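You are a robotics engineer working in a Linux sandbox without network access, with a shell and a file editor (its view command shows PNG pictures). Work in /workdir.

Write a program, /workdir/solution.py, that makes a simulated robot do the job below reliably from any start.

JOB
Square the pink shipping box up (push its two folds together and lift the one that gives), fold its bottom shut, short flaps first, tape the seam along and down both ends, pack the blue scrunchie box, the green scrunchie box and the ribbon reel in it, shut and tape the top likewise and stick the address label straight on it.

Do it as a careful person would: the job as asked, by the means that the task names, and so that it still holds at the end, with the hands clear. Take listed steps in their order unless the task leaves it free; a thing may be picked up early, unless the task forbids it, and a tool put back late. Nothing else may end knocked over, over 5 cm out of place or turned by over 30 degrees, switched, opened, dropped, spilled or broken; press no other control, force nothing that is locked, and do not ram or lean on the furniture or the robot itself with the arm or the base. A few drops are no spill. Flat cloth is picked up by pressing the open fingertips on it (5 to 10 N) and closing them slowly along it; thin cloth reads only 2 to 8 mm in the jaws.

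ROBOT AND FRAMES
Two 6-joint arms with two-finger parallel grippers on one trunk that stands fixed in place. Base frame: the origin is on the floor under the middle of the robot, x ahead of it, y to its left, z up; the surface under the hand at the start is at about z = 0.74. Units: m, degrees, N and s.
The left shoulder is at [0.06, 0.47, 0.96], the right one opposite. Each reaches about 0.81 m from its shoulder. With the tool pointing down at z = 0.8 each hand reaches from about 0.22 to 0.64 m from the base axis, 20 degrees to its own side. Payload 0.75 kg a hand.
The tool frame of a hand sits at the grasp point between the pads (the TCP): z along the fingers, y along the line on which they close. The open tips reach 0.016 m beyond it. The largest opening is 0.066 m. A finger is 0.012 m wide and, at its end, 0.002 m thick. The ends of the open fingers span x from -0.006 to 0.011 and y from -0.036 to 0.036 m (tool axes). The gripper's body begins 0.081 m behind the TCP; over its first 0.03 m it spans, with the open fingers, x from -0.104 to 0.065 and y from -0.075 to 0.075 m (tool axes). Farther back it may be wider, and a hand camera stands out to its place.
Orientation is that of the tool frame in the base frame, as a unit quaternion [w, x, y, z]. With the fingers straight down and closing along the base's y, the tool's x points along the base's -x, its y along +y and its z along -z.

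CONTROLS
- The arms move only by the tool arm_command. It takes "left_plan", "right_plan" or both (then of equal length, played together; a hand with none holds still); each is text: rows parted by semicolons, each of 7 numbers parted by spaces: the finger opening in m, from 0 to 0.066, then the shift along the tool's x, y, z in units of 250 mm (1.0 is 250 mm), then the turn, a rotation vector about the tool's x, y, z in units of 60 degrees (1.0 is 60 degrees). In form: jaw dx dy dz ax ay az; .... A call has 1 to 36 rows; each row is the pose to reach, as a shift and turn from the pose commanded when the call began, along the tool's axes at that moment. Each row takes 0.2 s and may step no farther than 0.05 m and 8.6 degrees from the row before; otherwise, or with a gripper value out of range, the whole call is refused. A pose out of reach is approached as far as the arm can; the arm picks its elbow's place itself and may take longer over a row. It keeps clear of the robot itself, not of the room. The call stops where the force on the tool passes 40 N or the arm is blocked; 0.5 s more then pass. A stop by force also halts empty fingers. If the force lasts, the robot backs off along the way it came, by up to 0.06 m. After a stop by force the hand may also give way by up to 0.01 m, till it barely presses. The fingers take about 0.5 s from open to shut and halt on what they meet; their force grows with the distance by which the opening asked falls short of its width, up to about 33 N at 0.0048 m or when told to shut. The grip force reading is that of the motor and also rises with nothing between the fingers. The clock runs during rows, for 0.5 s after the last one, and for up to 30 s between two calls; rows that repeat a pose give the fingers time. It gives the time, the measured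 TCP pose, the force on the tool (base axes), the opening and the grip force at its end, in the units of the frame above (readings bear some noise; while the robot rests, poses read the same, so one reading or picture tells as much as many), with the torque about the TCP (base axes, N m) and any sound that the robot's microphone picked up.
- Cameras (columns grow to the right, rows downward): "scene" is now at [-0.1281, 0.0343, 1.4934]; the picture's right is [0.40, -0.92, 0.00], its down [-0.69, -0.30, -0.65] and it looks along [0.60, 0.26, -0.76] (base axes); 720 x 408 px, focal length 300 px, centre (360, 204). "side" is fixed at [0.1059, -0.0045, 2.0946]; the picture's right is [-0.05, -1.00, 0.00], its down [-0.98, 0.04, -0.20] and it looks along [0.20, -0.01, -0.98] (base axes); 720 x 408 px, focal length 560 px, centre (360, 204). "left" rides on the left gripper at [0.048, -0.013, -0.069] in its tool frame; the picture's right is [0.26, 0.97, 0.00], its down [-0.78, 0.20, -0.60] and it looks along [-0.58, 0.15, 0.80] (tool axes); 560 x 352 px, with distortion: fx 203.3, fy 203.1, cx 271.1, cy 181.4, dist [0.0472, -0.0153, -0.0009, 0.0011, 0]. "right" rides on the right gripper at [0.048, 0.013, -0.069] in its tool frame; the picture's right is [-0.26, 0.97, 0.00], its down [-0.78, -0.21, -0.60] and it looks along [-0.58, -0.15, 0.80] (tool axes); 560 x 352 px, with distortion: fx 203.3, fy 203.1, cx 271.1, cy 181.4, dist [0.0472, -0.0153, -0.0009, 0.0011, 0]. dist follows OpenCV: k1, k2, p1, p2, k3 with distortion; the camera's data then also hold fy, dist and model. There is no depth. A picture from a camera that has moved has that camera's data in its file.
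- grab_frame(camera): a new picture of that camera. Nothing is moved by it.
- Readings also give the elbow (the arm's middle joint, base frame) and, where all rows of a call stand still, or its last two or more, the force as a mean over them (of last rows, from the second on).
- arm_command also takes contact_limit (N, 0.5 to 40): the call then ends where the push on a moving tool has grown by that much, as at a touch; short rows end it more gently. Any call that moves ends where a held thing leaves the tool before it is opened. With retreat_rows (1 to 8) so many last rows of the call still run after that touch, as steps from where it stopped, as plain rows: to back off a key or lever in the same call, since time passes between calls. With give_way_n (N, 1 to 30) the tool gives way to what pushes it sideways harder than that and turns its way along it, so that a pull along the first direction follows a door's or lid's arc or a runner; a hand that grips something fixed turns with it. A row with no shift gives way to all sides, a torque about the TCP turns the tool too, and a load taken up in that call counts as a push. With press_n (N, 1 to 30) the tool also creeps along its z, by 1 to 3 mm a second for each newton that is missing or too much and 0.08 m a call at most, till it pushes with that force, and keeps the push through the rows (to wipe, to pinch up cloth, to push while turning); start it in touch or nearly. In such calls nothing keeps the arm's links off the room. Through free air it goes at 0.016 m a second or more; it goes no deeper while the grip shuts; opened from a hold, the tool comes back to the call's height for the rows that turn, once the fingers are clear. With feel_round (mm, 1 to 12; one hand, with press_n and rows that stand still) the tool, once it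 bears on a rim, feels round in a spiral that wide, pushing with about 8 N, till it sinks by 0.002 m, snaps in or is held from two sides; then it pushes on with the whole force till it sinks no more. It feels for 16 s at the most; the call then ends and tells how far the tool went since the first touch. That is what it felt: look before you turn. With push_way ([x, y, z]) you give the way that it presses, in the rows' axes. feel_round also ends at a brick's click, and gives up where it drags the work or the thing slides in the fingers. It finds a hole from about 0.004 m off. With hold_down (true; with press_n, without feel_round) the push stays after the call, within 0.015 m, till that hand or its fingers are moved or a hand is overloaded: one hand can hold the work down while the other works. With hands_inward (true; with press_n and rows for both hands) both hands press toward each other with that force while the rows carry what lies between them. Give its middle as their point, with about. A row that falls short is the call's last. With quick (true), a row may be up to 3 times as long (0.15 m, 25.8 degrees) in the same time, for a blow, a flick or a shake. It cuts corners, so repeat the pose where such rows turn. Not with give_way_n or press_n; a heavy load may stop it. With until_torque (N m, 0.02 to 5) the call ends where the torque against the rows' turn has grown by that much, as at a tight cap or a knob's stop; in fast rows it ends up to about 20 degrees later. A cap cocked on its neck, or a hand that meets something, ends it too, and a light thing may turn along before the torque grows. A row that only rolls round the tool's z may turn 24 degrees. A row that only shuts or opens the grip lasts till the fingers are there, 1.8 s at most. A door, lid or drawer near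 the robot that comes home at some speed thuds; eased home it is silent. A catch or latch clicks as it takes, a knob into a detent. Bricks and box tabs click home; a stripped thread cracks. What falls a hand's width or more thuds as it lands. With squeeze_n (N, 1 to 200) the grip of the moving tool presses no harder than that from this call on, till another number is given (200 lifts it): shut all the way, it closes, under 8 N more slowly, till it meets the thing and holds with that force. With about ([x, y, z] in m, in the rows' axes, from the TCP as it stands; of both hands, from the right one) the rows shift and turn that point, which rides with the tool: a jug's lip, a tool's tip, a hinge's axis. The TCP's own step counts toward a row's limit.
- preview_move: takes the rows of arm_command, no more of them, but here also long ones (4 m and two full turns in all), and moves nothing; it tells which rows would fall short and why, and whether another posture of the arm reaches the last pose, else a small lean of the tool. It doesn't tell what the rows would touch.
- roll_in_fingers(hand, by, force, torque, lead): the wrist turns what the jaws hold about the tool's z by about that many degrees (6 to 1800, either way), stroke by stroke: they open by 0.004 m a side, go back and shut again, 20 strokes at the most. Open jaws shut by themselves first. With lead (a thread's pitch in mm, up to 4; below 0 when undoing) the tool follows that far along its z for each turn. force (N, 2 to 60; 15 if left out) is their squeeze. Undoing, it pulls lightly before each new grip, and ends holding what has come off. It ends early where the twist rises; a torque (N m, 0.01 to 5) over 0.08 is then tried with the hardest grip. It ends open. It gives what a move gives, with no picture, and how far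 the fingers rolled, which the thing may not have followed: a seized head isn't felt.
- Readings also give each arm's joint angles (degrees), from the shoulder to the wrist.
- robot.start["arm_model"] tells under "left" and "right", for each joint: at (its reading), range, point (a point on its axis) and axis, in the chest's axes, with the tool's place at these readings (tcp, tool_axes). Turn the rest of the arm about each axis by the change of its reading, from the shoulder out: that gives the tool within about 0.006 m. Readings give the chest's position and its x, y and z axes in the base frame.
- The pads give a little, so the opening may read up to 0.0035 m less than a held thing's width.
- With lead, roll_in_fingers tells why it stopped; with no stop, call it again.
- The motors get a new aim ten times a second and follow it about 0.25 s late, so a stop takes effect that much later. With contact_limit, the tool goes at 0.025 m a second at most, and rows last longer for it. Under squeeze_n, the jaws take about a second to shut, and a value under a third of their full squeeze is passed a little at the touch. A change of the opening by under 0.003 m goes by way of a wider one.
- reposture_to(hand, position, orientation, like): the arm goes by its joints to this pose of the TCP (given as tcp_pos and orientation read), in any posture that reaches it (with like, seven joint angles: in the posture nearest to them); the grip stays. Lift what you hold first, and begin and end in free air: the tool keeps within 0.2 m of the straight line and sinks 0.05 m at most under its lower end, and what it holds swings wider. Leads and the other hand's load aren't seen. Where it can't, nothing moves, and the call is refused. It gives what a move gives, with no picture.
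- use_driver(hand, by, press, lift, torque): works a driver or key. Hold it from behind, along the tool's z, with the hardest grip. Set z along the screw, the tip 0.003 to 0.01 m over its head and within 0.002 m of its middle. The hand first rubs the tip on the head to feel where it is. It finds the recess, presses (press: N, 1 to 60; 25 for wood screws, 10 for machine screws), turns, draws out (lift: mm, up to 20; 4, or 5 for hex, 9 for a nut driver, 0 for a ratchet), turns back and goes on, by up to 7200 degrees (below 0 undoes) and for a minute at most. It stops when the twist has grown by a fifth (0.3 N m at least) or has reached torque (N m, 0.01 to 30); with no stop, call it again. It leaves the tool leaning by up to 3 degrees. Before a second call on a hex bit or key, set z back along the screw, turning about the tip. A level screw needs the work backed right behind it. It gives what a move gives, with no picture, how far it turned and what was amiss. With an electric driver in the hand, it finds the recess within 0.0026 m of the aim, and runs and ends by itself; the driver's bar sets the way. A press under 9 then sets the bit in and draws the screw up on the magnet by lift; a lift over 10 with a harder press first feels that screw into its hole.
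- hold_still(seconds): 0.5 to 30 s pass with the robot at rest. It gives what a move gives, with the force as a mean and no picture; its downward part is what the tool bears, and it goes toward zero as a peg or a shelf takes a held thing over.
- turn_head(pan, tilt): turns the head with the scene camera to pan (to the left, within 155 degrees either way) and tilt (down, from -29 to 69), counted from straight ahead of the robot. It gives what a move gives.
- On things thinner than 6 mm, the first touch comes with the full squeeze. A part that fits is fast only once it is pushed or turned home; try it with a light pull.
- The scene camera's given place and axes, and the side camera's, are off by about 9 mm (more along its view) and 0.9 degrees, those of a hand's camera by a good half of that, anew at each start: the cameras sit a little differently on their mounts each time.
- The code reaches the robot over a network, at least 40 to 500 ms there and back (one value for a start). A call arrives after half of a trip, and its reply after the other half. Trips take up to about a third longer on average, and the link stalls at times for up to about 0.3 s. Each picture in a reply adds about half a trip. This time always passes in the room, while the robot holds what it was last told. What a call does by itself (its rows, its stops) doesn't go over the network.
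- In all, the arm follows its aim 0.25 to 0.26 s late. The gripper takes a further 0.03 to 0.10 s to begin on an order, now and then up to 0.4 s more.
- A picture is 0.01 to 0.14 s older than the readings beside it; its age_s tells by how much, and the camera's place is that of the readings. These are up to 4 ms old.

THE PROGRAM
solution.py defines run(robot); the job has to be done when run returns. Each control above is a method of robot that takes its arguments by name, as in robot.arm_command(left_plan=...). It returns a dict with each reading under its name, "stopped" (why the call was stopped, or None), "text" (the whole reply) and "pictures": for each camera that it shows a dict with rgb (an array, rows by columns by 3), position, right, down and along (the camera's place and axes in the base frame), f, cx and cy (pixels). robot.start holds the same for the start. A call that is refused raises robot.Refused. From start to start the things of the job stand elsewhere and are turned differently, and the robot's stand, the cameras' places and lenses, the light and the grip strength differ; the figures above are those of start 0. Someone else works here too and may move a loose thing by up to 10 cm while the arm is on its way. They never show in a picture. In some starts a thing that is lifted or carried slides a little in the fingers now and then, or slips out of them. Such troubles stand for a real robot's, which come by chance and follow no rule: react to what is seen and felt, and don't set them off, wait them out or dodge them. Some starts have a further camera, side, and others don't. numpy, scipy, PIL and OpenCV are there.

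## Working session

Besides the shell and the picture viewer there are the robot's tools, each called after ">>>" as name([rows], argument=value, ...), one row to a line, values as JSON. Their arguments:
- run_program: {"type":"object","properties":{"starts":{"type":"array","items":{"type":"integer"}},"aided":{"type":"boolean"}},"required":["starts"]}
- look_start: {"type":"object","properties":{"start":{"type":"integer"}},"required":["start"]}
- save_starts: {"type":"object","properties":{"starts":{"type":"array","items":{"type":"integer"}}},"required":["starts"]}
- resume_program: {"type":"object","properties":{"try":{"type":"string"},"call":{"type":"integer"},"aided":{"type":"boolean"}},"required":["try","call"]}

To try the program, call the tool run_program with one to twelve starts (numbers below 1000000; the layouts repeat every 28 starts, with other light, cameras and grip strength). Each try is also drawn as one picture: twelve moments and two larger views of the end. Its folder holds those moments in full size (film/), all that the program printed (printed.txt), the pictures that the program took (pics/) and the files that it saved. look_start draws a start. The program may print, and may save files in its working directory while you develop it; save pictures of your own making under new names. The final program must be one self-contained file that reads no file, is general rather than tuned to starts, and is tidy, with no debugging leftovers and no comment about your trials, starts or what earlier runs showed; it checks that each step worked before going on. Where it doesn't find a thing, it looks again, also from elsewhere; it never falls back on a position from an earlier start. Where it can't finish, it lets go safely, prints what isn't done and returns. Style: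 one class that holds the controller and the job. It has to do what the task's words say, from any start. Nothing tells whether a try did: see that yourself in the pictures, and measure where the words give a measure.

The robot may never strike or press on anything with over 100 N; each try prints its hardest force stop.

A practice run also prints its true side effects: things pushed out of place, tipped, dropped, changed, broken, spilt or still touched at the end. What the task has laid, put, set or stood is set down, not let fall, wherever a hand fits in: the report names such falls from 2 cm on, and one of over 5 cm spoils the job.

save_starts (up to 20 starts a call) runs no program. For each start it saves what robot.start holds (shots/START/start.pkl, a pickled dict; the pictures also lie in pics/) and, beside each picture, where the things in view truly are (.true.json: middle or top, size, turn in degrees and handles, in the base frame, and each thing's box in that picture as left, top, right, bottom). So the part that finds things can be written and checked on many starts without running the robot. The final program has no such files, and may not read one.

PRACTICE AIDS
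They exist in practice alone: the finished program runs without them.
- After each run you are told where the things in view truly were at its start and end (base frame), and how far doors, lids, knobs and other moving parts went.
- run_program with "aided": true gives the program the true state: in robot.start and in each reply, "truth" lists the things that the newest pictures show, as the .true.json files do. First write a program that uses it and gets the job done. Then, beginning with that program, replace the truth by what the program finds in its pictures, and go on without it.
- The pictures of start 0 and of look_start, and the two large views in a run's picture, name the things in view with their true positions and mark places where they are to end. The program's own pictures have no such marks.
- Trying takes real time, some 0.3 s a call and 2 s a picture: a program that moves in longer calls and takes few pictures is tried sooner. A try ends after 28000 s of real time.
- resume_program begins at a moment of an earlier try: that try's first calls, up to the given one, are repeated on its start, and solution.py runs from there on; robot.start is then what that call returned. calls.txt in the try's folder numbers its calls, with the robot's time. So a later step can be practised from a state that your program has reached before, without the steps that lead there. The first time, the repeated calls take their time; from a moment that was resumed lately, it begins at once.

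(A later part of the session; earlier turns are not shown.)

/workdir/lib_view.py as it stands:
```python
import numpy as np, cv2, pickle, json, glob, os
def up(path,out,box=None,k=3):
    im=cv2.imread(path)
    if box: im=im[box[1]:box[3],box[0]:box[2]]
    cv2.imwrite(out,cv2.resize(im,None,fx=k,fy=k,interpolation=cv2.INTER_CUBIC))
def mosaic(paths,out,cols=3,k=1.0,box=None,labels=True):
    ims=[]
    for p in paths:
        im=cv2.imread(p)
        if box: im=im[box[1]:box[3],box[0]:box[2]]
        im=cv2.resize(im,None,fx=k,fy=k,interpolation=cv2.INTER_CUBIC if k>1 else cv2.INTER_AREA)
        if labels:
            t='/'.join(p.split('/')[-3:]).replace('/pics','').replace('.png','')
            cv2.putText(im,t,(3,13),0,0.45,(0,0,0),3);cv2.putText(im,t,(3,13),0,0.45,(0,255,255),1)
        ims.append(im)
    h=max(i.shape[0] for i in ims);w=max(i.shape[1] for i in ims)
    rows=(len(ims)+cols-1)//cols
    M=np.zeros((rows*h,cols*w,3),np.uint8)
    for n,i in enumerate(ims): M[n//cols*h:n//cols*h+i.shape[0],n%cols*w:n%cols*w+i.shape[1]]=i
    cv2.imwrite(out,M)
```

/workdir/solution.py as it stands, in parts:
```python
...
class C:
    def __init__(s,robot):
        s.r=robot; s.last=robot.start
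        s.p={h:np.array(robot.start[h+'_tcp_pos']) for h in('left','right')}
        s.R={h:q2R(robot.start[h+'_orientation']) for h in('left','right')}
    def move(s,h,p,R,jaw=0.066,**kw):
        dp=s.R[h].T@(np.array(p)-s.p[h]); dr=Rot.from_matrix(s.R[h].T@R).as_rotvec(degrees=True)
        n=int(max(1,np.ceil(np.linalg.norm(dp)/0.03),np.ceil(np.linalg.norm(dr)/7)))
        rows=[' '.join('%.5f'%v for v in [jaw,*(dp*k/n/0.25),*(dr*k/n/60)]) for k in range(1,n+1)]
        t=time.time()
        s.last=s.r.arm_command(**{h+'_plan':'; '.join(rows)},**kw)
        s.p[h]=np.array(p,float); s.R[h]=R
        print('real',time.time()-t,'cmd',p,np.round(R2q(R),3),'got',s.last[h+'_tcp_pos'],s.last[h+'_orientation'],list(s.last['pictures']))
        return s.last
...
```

View /workdir/tmp/a.png

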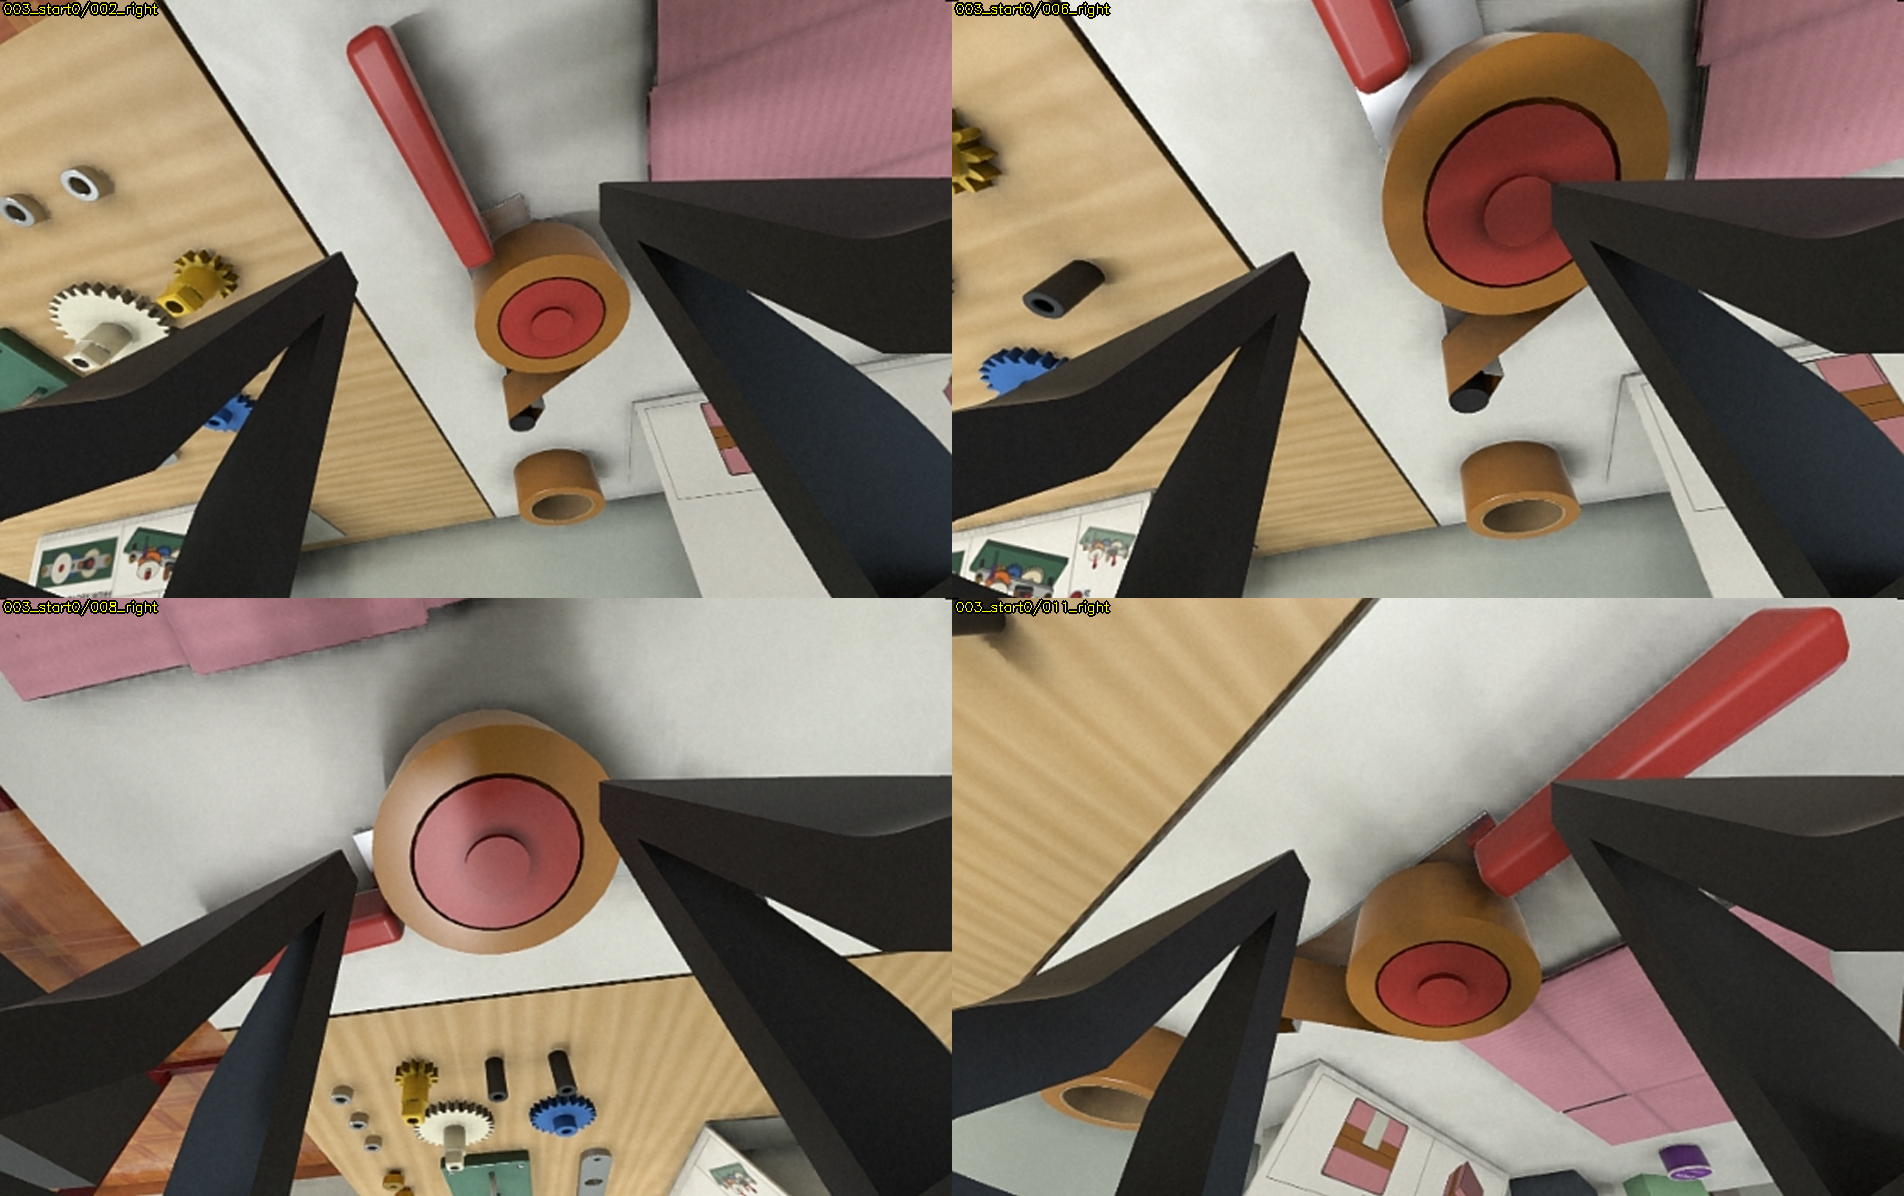

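View /workdir/tmp/b.png

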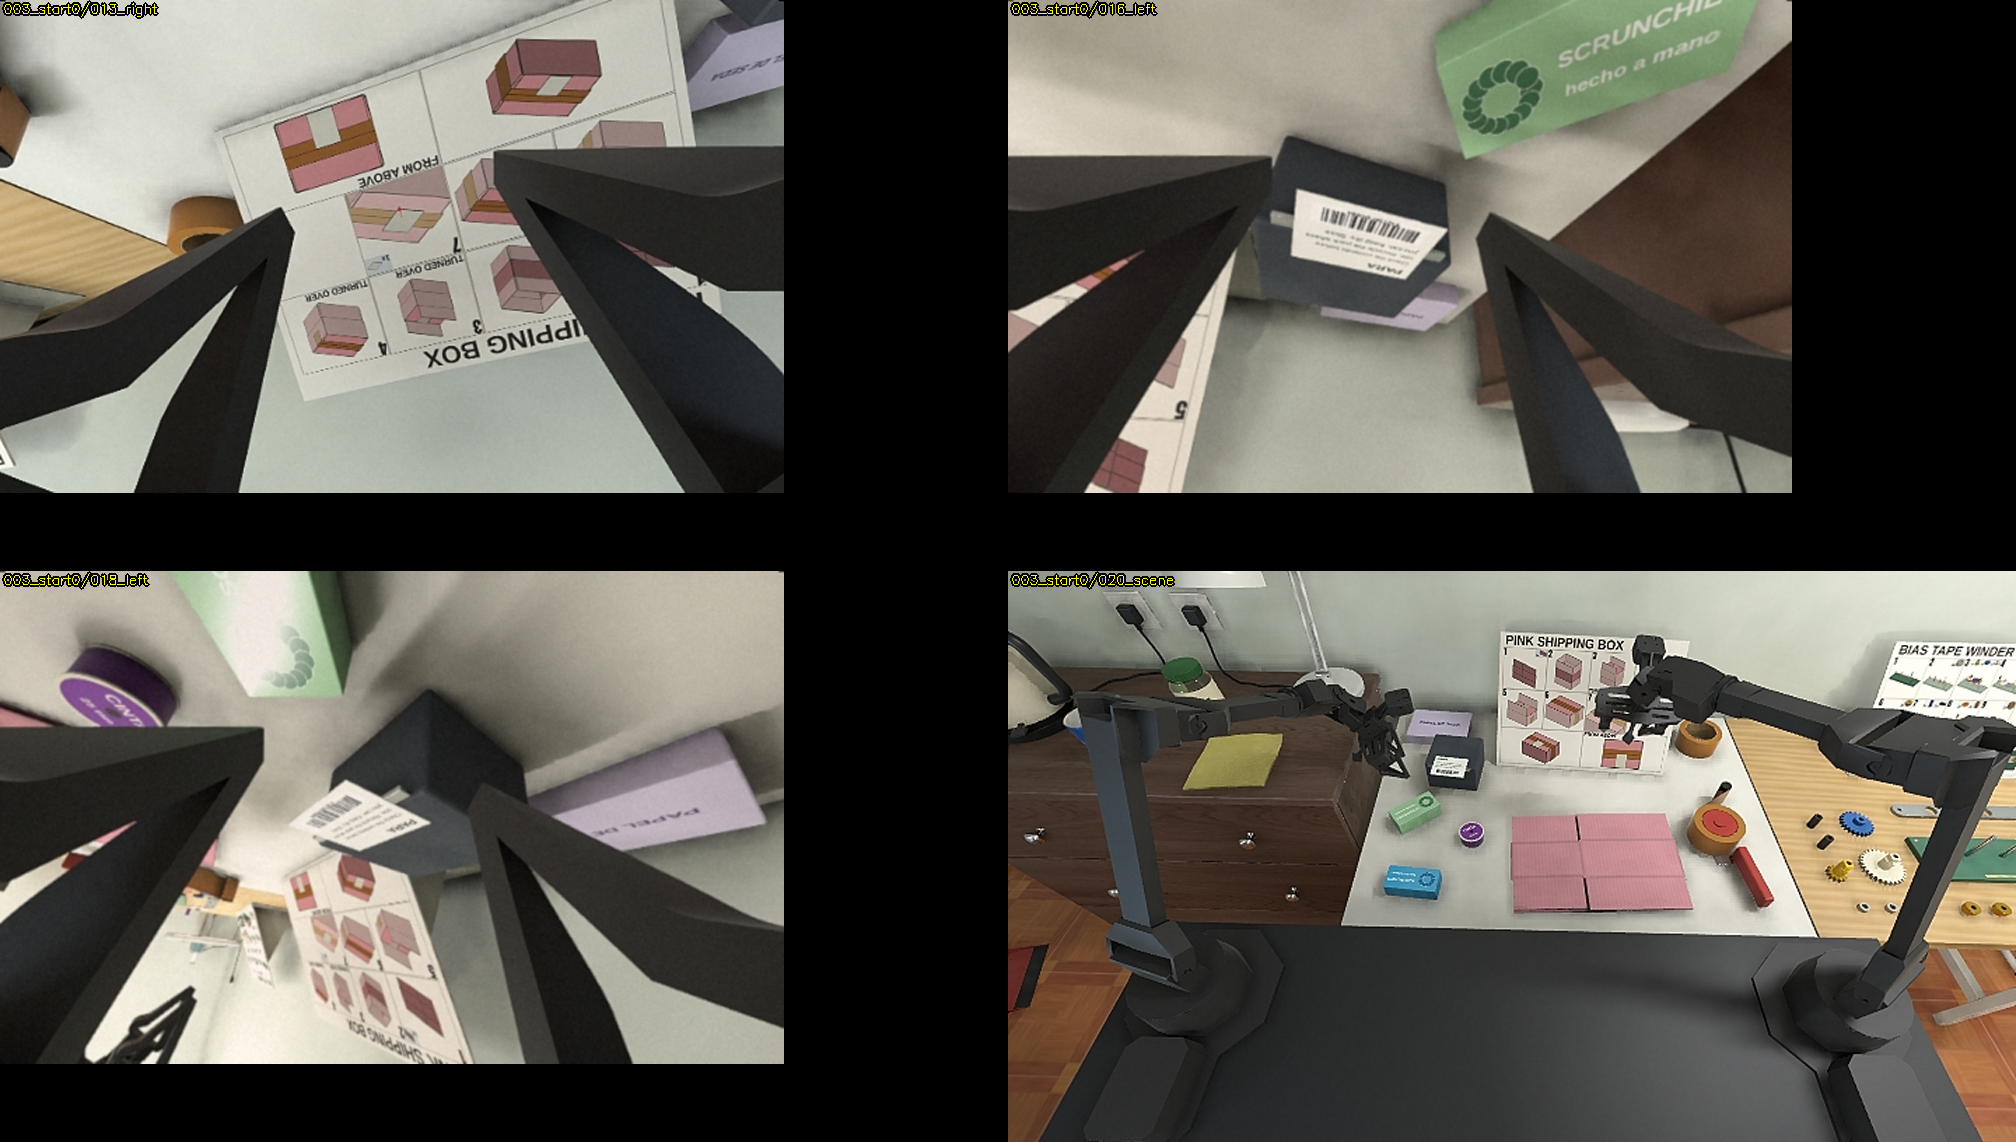

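```bash
cd /workdir; cat >> lib_view.py <<'E'
def cam(path):
    c=json.load(open(path.replace('.png','.json')))
    for k in('position','right','down','along'): c[k]=np.array(c[k],float)
    c['bgr']=cv2.imread(path); c['rgb']=c['bgr'][...,::-1].copy()
    return c
def project(c,P):
    P=np.asarray(P,float); d=P-c['position']
    z=d@c['along']; x=d@c['right']/z; y=d@c['down']/z
    if 'dist' in c:
        k1,k2,p1,p2,k3=c['dist']; r2=np.minimum(x*x+y*y,3.5); f=1+k1*r2+k2*r2*r2
        x,y=x*f+2*p1*x*y+p2*(r2+2*x*x), y*f+p1*(r2+2*y*y)+2*p2*x*y
    return np.stack([c['cx']+c['f']*x,c['cy']+c.get('fy',c['f'])*y],-1)
def ray(c,uv):
    uv=np.asarray(uv,float)
    x=(uv[...,0]-c['cx'])/c['f']; y=(uv[...,1]-c['cy'])/c.get('fy',c['f'])
    if 'dist' in c:
        k1,k2,p1,p2,k3=c['dist']; x0,y0=x,y
        for _ in range(10):
            r2=x*x+y*y; f=1+k1*r2+k2*r2*r2
            x,y=(x0-2*p1*x*y-p2*(r2+2*x*x))/f,(y0-p1*(r2+2*y*y)-2*p2*x*y)/f
    d=x[...,None]*c['right']+y[...,None]*c['down']+c['along']
    return d/np.linalg.norm(d,axis=-1,keepdims=True)
def onz(c,uv,z):
    d=ray(c,uv); return c['position']+d*((z-c['position'][2])/d[...,2])[...,None]
def tri(obs):
    A=np.zeros((3,3));b=np.zeros(3)
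    for c,uv in obs:
        d=ray(c,uv);M=np.eye(3)-np.outer(d,d);A+=M;b+=M@c['position']
    p=np.linalg.solve(A,b)
    return p,[float(np.linalg.norm(np.cross(p-c['position'],ray(c,uv)))) for c,uv in obs]
def topview(c,z,xr,yr,res=0.001,grid=0.05):
    xs=np.arange(xr[1],xr[0],-res); ys=np.arange(yr[1],yr[0],-res)
    X,Y=np.meshgrid(xs,ys,indexing='ij'); P=np.stack([X,Y,np.full_like(X,z)],-1)
    uv=project(c,P).astype(np.float32); uv[((P-c['position'])@c['along'])<0.01]=-10
    im=cv2.remap(c['bgr'],uv[...,0],uv[...,1],cv2.INTER_CUBIC)
    if grid:
        o=im.copy()
        for x in np.arange(np.ceil(xr[0]/grid)*grid,xr[1],grid):
            r=int(round((xr[1]-x)/res)); cv2.line(o,(0,r),(o.shape[1],r),(255,255,0),1); cv2.putText(im,'%.2f'%x,(0,r-2),0,0.4,(255,0,0),1)
        for y in np.arange(np.ceil(yr[0]/grid)*grid,yr[1],grid):
            r=int(round((yr[1]-y)/res)); cv2.line(o,(r,0),(r,o.shape[0]),(255,255,0),1); cv2.putText(im,'%.2f'%y,(r+2,12),0,0.4,(255,0,0),1)
        im=cv2.addWeighted(im,0.7,o,0.3,0)
    return im
E
python3 -c "
from lib_view import *
P='runs/003_start0/pics/'
a=topview(cam(P+'020_scene.png'),0.795,(0.2,0.65),(-0.6,-0.3),0.0006)
b=topview(cam(P+'000_side.png'),0.795,(0.2,0.65),(-0.6,-0.3),0.0006)
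c=topview(cam(P+'002_right.png'),0.795,(0.2,0.65),(-0.6,-0.3),0.0006)
cv2.imwrite('tmp/a.png',np.hstack([a,b,c]))
"
python3 - <<'E'
import pickle,json,glob
names={}
for s in range(28):
    T={}
    for f in glob.glob(f'/workdir/shots/{s}/pics/*.true.json'):
        for t in json.load(open(f))['things']: T[t['name']]=t
    for n,t in T.items(): names.setdefault(n,[]).append((s,t))
for n,l in names.items(): print(n,len(l),{k:v for k,v in l[0][1].items() if k not in('name','box')} if 'pink' not in n else '')
for s,t in names['red tape gun']: print(s,t['centre'],t['yaw'])
print([(s,t['centre'][:2],t['yaw']) for s,t in names['pink shipping box']])
print([(s,t['centre'][:2],t['yaw']) for s,t in names['address label']])
print([(s,t['centre'][:2],t['yaw']) for s,t in names['shipping box leaflet']])
E
```

```text
pink shipping box 25 
scrunchie box 28 {'centre': [0.499, 0.237, 0.757], 'size': [0.105, 0.052, 0.034], 'yaw': 128.0, 'tilt': 0, 'foot_top_z': [0.74, 0.774]}
pink shipping box inside 28 
ribbon reel 28 {'centre': [0.44, 0.104, 0.753], 'size': [0.054, 0.054, 0.027], 'yaw': -57.0, 'tilt': 0, 'foot_top_z': [0.74, 0.767]}
address label 28 {'centre': [0.59, 0.163, 0.816], 'size': [0.076, 0.06, 0.0], 'yaw': -96.0, 'tilt': 0, 'foot_top_z': [0.815, 0.816]}
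pink shipping box left bottom flap 28 
pink shipping box left wall 28 
pink shipping box front bottom flap 28 
pink shipping box left top flap 28 
pink shipping box front top flap 28 
pink shipping box back wall 28 
pink shipping box back bottom flap 28 
pink shipping box back top flap 27 
label feeder 27 {'centre': [0.643, 0.157, 0.777], 'size': [0.12, 0.118, 0.075], 'yaw': -96.0, 'tilt': 0, 'foot_top_z': [0.74, 0.815]}
shipping box leaflet 9 {'centre': [0.688, -0.254, 0.873], 'size': [0.42, 0.193, 0.265], 'yaw': -85.0, 'tilt': 0, 'foot_top_z': [0.74, 1.005]}
red tape gun 10 {'centre': [0.426, -0.597, 0.769], 'size': [0.307, 0.125, 0.058], 'yaw': 11.0, 'tilt': 0, 'foot_top_z': [0.74, 0.798], 'handles': [[0.337, -0.632, 0.769]]}
yellow rag 4 {'centre': [0.543, 0.608, 0.863], 'corners': [[0.628, 0.538, 0.866], [0.611, 0.694, 0.863], [0.454, 0.68, 0.863], [0.472, 0.523, 0.863]], 'top_z': 0.866, 'own_corners': [[0.454, 0.68, 0.863], [0.472, 0.523, 0.863], [0.628, 0.538, 0.866], [0.611, 0.694, 0.863]], 'lies_open': 1.0}
pink shipping box right bottom flap 1 
desk lamp 3 {'centre': [0.651, 0.48, 1.088], 'size': [0.17, 0.374, 0.456], 'yaw': -90.0, 'tilt': 0, 'foot_top_z': [0.86, 1.316]}
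desk lamp switch 2 {'centre': [0.723, 0.433, 0.882], 'handles': [[0.723, 0.433, 0.885]], 'moves': 'slides', 'axis': [0.0, 0.0, -1.0], 'now': -0.0, 'shut_open': [0.0, 0.002]}
2 [0.426, -0.597, 0.769] 11.0
5 [0.507, -0.498, 0.769] 4.0
7 [0.383, -0.422, 0.769] 8.0
9 [0.416, -0.496, 0.769] 19.0
15 [0.469, -0.538, 0.769] 8.0
16 [0.473, -0.603, 0.769] 17.0
17 [0.387, -0.526, 0.769] 17.0
23 [0.462, -0.501, 0.769] 14.0
24 [0.397, -0.486, 0.769] 16.0
26 [0.418, -0.508, 0.769] 14.0
[(0, [0.386, -0.09], -88.0), (1, [0.355, -0.207], -100.0), (2, [0.406, -0.26], -112.0), (3, [0.402, 0.024], -85.0), (4, [0.353, -0.172], -67.0), (5, [0.412, -0.174], -72.0), (6, [0.346, -0.219], -104.0), (8, [0.417, -0.193], -90.0), (9, [0.36, -0.153], -82.0), (10, [0.417, -0.143], -90.0), (11, [0.421, -0.162], -90.0), (12, [0.367, -0.193], -90.0), (14, [0.337, -0.16], -62.0), (15, [0.486, -0.214], -89.0), (16, [0.385, -0.291], -82.0), (17, [0.424, -0.187], -93.0), (18, [0.321, -0.165], -78.0), (19, [0.36, -0.148], -97.0), (20, [0.353, -0.116], -65.0), (21, [0.42, -0.095], -95.0), (23, [0.405, -0.154], -73.0), (24, [0.347, -0.151], -86.0), (25, [0.451, -0.167], -81.0), (26, [0.379, -0.137], -64.0), (27, [0.448, -0.245], -94.0)]
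[(0, [0.59, 0.163], -96.0), (1, [0.516, 0.077], -87.0), (2, [0.508, 0.072], -115.0), (3, [0.596, 0.204], -77.0), (4, [0.558, 0.116], -87.0), (5, [0.586, 0.101], -91.0), (6, [0.53, 0.082], -90.0), (7, [0.537, 0.216], -115.0), (8, [0.58, 0.082], -90.0), (9, [0.577, 0.107], -62.0), (10, [0.58, 0.132], -90.0), (11, [0.555, 0.15], -98.0), (12, [0.53, 0.082], -90.0), (13, [0.53, 0.182], -90.0), (14, [0.564, 0.144], -62.0), (15, [0.53, 0.12], -78.0), (16, [0.545, 0.022], -71.0), (17, [0.554, 0.082], -82.0), (18, [0.465, 0.149], -88.0), (19, [0.401, 0.175], -71.0), (20, [0.489, 0.17], -93.0), (21, [0.54, 0.195], -95.0), (22, [0.523, 0.225], -96.0), (23, [0.535, 0.054], -89.0), (24, [0.535, 0.17], -81.0), (25, [0.543, 0.122], -57.0), (26, [0.585, 0.193], -83.0), (27, [0.58, 0.032], -90.0)]
[(1, [0.688, -0.254], -85.0), (6, [0.634, -0.228], -88.0), (7, [0.7, -0.174], -92.0), (8, [0.766, -0.238], -90.0), (9, [0.742, -0.233], -93.0), (14, [0.682, -0.166], -92.0), (18, [0.665, -0.226], -84.0), (19, [0.666, -0.182], -86.0), (25, [0.718, -0.233], -87.0)]
```

View /workdir/tmp/a.png

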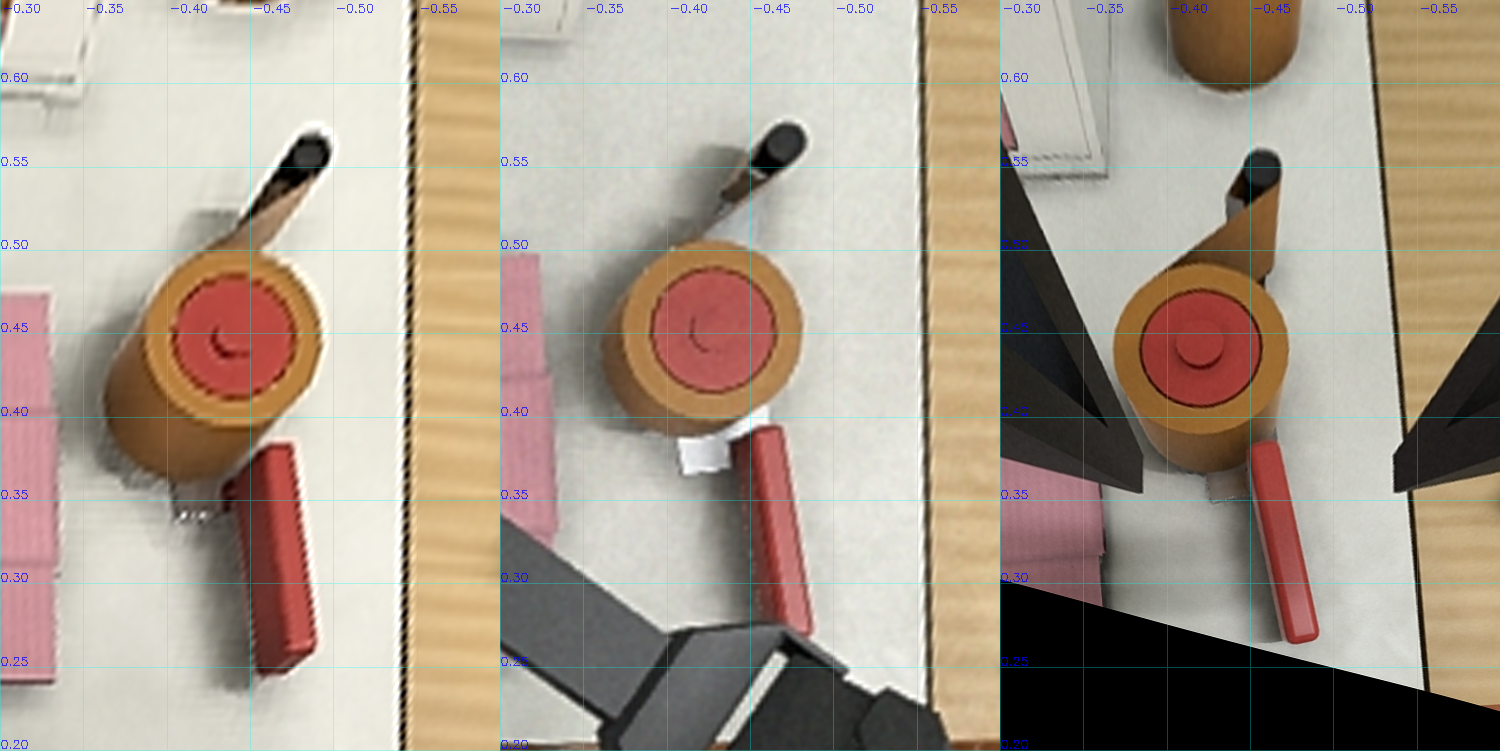

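```bash
mkdir -p /workdir/dev; cd /workdir/dev; cat > base.py <<'E'
import numpy as np, time
from scipy.spatial.transform import Rotation as Rot
HANDS=('left','right')
UP=np.array([0,0,1.]); TABLE=0.74
def V(*a): return np.array(a,float)
def unit(v): v=np.asarray(v,float); return v/np.linalg.norm(v)
def q2R(q): return Rot.from_quat([q[1],q[2],q[3],q[0]]).as_matrix()
def R2q(R):
    q=Rot.from_matrix(R).as_quat(); return [float(q[3]),float(q[0]),float(q[1]),float(q[2])]
def rot(ax,a): return Rot.from_rotvec(unit(ax)*np.radians(a)).as_matrix()
def rx(a): return rot((1,0,0),a)
def ry(a): return rot((0,1,0),a)
def rz(a): return rot((0,0,1),a)
def hd(a): return V(np.cos(np.radians(a)),np.sin(np.radians(a)),0)
DOWN=np.diag([-1.,1,-1])
def tool(z,x=None,y=None):
    z=unit(z)
    if x is not None: x=unit(np.asarray(x,float)-z*(z@np.asarray(x,float))); y=np.cross(z,x)
    else: y=unit(np.asarray(y,float)-z*(z@np.asarray(y,float))); x=np.cross(y,z)
    return np.column_stack([x,y,z])
SH={'left':V(0.06,0.47,0.96),'right':V(0.06,-0.47,0.96)}
SG={'left':-1,'right':1}
LO=V(-175,-104,2,-175,-105,-175); HI=V(175,70,178,175,126,175)
TOOL0=np.array([[0,0,1.],[0,1,0],[-1,0,0]])
def fk(h,q,full=False):
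    s=SG[h]; R1=rz(s*q[0]); R2=R1@ry(q[1]); e=SH[h]+R2@V(0.06,0,0.3)
    R3=R2@ry(q[2]-90); w=e+R3@V(0.3,0,0); R4=R3@rx(s*q[3]); R5=R4@ry(q[4]); R6=R5@rx(s*q[5])
    p=w+R6@V(0.2,0,0)
    if full: return p,R6@TOOL0,e,w,[s*UP,R1[:,1],R1[:,1],s*R3[:,0],R4[:,1],s*R5[:,0]]
    return p,R6@TOOL0
def ik(h,p,R,like=None):
    s=SG[h]; w=np.asarray(p)-0.2*R[:,2]-SH[h]; d=np.linalg.norm(w); a=np.hypot(0.06,0.3); b=0.3
    if d>a+b-1e-4 or d<0.05: return None
    az=np.degrees(np.arctan2(w[1],w[0])); el=np.degrees(np.arctan2(w[2],np.hypot(w[0],w[1])))
    A=np.degrees(np.arccos((a*a+d*d-b*b)/(2*a*d))); B=np.degrees(np.arccos((b*b+d*d-a*a)/(2*b*d)))
    q2=90-(el+A)-11.31; pitch=B-el; q3=pitch-q2+90
    M=(rz(az)@ry(pitch)).T@R@TOOL0.T
    q5=np.degrees(np.arccos(np.clip(M[0,0],-1,1))); q4=np.degrees(np.arctan2(M[1,0],-M[2,0])); q6=np.degrees(np.arctan2(M[0,1],M[0,2]))
    wr=lambda x:(x+180)%360-180
    sols=[V(s*az,q2,q3,s*q4,q5,s*q6),V(s*az,q2,q3,wr(s*q4+180),-q5,wr(s*q6+180))]
    if like is None: return sols[0]
    return min(sols,key=lambda q:np.abs(q-like).sum())
def q6(r,h): q=r[h+'_joint angles']; return V(q[0],q[1],q[3],q[4],q[5],q[6])
def f3(v): return '['+' '.join('%.3f'%x for x in v)+']'
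def f1(v): return '['+' '.join('%.1f'%x for x in v)+']'
class C:
    def __init__(s,robot):
        s.r=robot; s.last=robot.start; s.t0=time.time()
        s.p={h:np.array(robot.start[h+'_tcp_pos']) for h in HANDS}
        s.R={h:q2R(robot.start[h+'_orientation']) for h in HANDS}
        s.jaw={h:(0.066 if robot.start[h+'_grip_force']<5 else 0.0) for h in HANDS}
        s.truth=robot.start.get('truth'); s.v=True
    def pos(s,h): return np.array(s.last[h+'_tcp_pos'])
    def ori(s,h): return q2R(s.last[h+'_orientation'])
    def show(s,hs,tag=''):
        r=s.last
        for h in hs:
            print('t=%.1f'%r['t'],tag,h[0],'cmd',f3(s.p[h]),'err',f1((s.pos(h)-s.p[h])*1e3),f1(Rot.from_matrix(s.ori(h)@s.R[h].T).as_rotvec(degrees=True)),'F',f1(r[h+'_wrist_force']),'w %.4f'%r[h+'_gripper_width'],'q',' '.join('%.0f'%x for x in q6(r,h)),('STOP '+str(r['stopped'])) if r['stopped'] else '',{k:v for k,v in r.items() if 'sound' in k or 'heard' in k} or '')
    def play(s,paths,**kw):
        n=max(len(v) for v in paths.values())
        paths={h:v+[v[-1]]*(n-len(v)) for h,v in paths.items()}
        for i in range(0,n,36):
            a={}
            for h,v in paths.items():
                a[h+'_plan']='; '.join(' '.join('%.5f'%x for x in [j,*(s.R[h].T@(p-s.p[h])/0.25),*(Rot.from_matrix(s.R[h].T@R).as_rotvec(degrees=True)/60)]) for p,R,j in v[i:i+36])
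            s.last=s.r.arm_command(**a,**kw)
            for h,v in paths.items():
                s.p[h],s.R[h],s.jaw[h]=v[min(i+35,n-1)]
            if s.v: s.show(paths)
            if s.last['stopped']:
                print(s.last['text'][:400] if s.v>1 else '',end='')
                for h in paths: s.p[h]=s.pos(h); s.R[h]=s.ori(h)
                break
        return s.last
    def path(s,ways,speed=0.15,turn=35):
        """ways: hand -> list of (p,R,jaw) with None for unchanged; legs are synchronised."""
        cur={h:(s.p[h],s.R[h],s.jaw[h]) for h in ways}; out={h:[] for h in ways}
        for k in range(max(len(v) for v in ways.values())):
            nxt={}; n=1
            for h,v in ways.items():
                w=tuple(v[k])+(None,None) if k<len(v) else (None,None,None)
                nxt[h]=tuple(c if x is None else x for c,x in zip(cur[h],w))
                n=max(n,np.linalg.norm(nxt[h][0]-cur[h][0])/(0.2*speed),np.degrees(Rot.from_matrix(cur[h][1].T@nxt[h][1]).magnitude())/(0.2*turn))
            n=int(np.ceil(n-1e-6))
            for h in ways:
                rv=Rot.from_matrix(cur[h][1].T@nxt[h][1]).as_rotvec()
                for i in range(1,n+1):
                    out[h].append((cur[h][0]+(nxt[h][0]-cur[h][0])*i/n,cur[h][1]@Rot.from_rotvec(rv*i/n).as_matrix(),nxt[h][2]))
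            cur=nxt
        return out
    def go(s,left=None,right=None,speed=0.15,turn=35,**kw):
        ways={h:(w if isinstance(w,list) else [w]) for h,w in (('left',left),('right',right)) if w is not None}
        return s.play(s.path(ways,speed,turn),**kw)
    def move(s,h,p=None,R=None,jaw=None,**kw): return s.go(**{h:(p,R,jaw)},**kw)
    def grip(s,h,jaw,**kw): return s.play({h:[(s.p[h],s.R[h],jaw)]*2},**kw)
    def repost(s,h,p,R,like=None):
        kw={} if like is None else {'like':[float(x) for x in (like[0],like[1],0,*like[2:])]}
        s.last=s.r.reposture_to(hand=h,position=[float(x) for x in p],orientation=R2q(R),**kw); s.p[h]=np.array(p,float); s.R[h]=R; s.show([h],'repost')
    def snap(s,*cams):
        for c in cams:
            r=s.r.grab_frame(camera=c)
            if 'truth' in r: s.truth=r['truth']
        return r['pictures'][c]
    def T(s,name): 
        l=[t for t in s.truth or [] if t['name']==name]; return l[0] if l else None
    def boxinfo(s,tag=''):
        o=[]
        for t in s.truth or []:
            n=t['name']
            if n=='pink shipping box': o.append('BOX %s yaw %s tilt %s'%(t['centre'],t['yaw'],t['tilt']))
            elif n.startswith('pink') and 'now' in t: o.append('%s=%.0f'%(''.join(w[:2] for w in n.split()[3:]),t['now']))
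            elif 'tape' in n: o.append(str(t))
        print('   ',tag,'; '.join(o))
E
cat > ../mk.sh <<'E'
#!/bin/bash
cd /workdir/dev; cat "$@" > ../solution.py; python3 -c "import ast;ast.parse(open('/workdir/solution.py').read())"
E
chmod +x ../mk.sh
python3 - <<'E'
from base import *
import pickle
for s in (0,5):
    d=pickle.load(open(f'../shots/{s}/start.pkl','rb'))
    for h in HANDS:
        q=q6(d,h); p,R=fk(h,q); print(f3(p),d[h+'_tcp_pos'],np.round(R2q(R),3),d[h+'_orientation'],f1(ik(h,p,R)),q)
p,R=fk('left',V(14.1,33.4,85.1,34.2,48.7,-75.9));print(p,R2q(R),ik('left',p,R))
p,R=fk('right',V(34.5,25.1,78.3,-20.3,52.8,43.6));print(p,R2q(R),ik('right',p,R))
E
```

```text
[0.367 0.201 0.994] [0.3667, 0.2013, 0.9946] [-0.005  0.001  1.     0.003] [-0.004, 0.0, 1.0, 0.004] [41.2 10.7 88.8 0.1 81.2 41.1] [41.2 10.7 88.8  0.1 81.2 41.1]
[0.347 -0.070 1.010] [0.3471, -0.0697, 1.0103] [-0.005 -0.     1.    -0.006] [-0.004, 0.0, 1.0, -0.006] [54.3 28.6 58.5 0.1 93.8 54.3] [54.3 28.6 58.5  0.1 93.8 54.3]
[0.324 0.144 1.046] [0.3234, 0.1448, 1.0463] [-0.003  0.001  1.     0.004] [-0.003, 0.001, 1.0, 0.004] [51.0 12.0 77.0 0.0 91.6 50.9] [51.  12.  77.   0.  91.6 50.9]
[0.377 -0.182 0.987] [0.3763, -0.1822, 0.987] [-0.005 -0.001  1.    -0.004] [-0.004, 0.0, 1.0, -0.004] [42.3 14.8 84.4 -0.0 81.5 42.2] [42.3 14.8 84.4  0.  81.5 42.2]
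[0.55887671 0.25761273 0.86208112] [0.21526372739566002, 0.5526764115064601, 0.7905951575633684, -0.15221566499352673] [ 14.1         33.39993247  85.10006753  34.2         48.7
 -75.9       ]
[ 0.54987225 -0.2003838   0.96332766] [0.25800427452616054, 0.0013352060255464014, 0.9661339576415503, 0.004145774110331829] [ 34.5         25.09993247  78.30006753 -20.3         52.8
  43.6       ]
```

```bash
cd /workdir/dev; cat > e1.py <<'E'
def run(robot):
    c=C(robot); c.v=2
    b=c.T('pink shipping box')
    if abs(b['centre'][1]+0.09)<0.005: square(c,b)
    else: gun(c)
    print('real',time.time()-c.t0)
def square(c,b):
    e=hd(b['yaw']); n=np.cross(UP,e); m=V(*b['centre'][:2],TABLE)
    A=m-0.105*e; B=m+0.105*e; Cc=m+0.255*e
    lean=lambda d,a: tool(d*np.sin(np.radians(a))-UP*np.cos(np.radians(a)),x=-d)
    RL=lean(e,40); RR=lean(-e,15)
    tip=V(-0.006,0,0.016)
    pl=A-0.02*e-RL@tip; pr=Cc+0.012*e-RR@tip
    c.go(left=(pl+0.12*UP,RL,0.05),right=(pr+0.12*UP,RR,0.05),speed=0.2,turn=42)
    c.go(left=(pl+0.02*UP,),right=(pr+0.02*UP,))
    c.snap('scene','left','right')
    r=c.move('left',pl-0.02*UP,speed=0.025,contact_limit=6); print(r['text'][:600])
    r=c.move('right',pr-0.02*UP,speed=0.025,contact_limit=6)
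    c.go(left=(c.p['left']+0.02*e,),right=(c.p['right']-0.012*e,),speed=0.03)
    c.snap('left','right','side');c.boxinfo()
    p0=c.p['right'].copy()
    c.go(right=(p0-0.008*e,),speed=0.02); c.snap('side');c.boxinfo()
    for a in (8,16,30,50,70,90):
        r=0.15-0.012*min(1,a/20)
        p=p0+e*(r*np.cos(np.radians(a))-0.15-0.008*max(0,1-a/30))+UP*r*np.sin(np.radians(a))
        c.move('right',p,speed=0.04); c.snap('side');c.boxinfo(a)
        if a in(16,50,90): c.snap('scene')
    c.move('right',c.p['right']+0.07*e-0.01*UP,speed=0.04); c.snap('side','scene');c.boxinfo('rel')
    c.r.hold_still(seconds=3); c.snap('side');c.boxinfo('rel3')
def gun(c):
    g=c.T('red tape gun'); print(g)
    u=hd(g['yaw']); hp=V(*g['handles'][0])+0.03*u
    R=tool(-UP,x=-u)
    c.go(right=(hp+0.1*UP,R,0.066),speed=0.2); c.snap('right')
    c.move('right',hp+V(0,0,-0.008)); c.snap('right'); c.grip('right',0); c.snap('right')
    c.move('right',hp+0.15*UP,speed=0.08); c.snap('right','scene','side'); c.boxinfo()
    print(c.r.hold_still(seconds=1)['text'])
    R2=rz(60-g['yaw'])@R
    c.go(right=(V(0.34,-0.22,0.95),R2),left=(V(0.43,0.12,0.97),tool(V(0,-0.5,-0.86),x=V(0,-1,0)))); c.snap('scene','left','side'); c.boxinfo()
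    c.go(left=(V(0.45,0.06,1.0),tool(V(0,-0.7,-0.7),x=V(0,1,0)))); c.snap('left')
E
../mk.sh base.py e1.py
```

```text
(no output)
```

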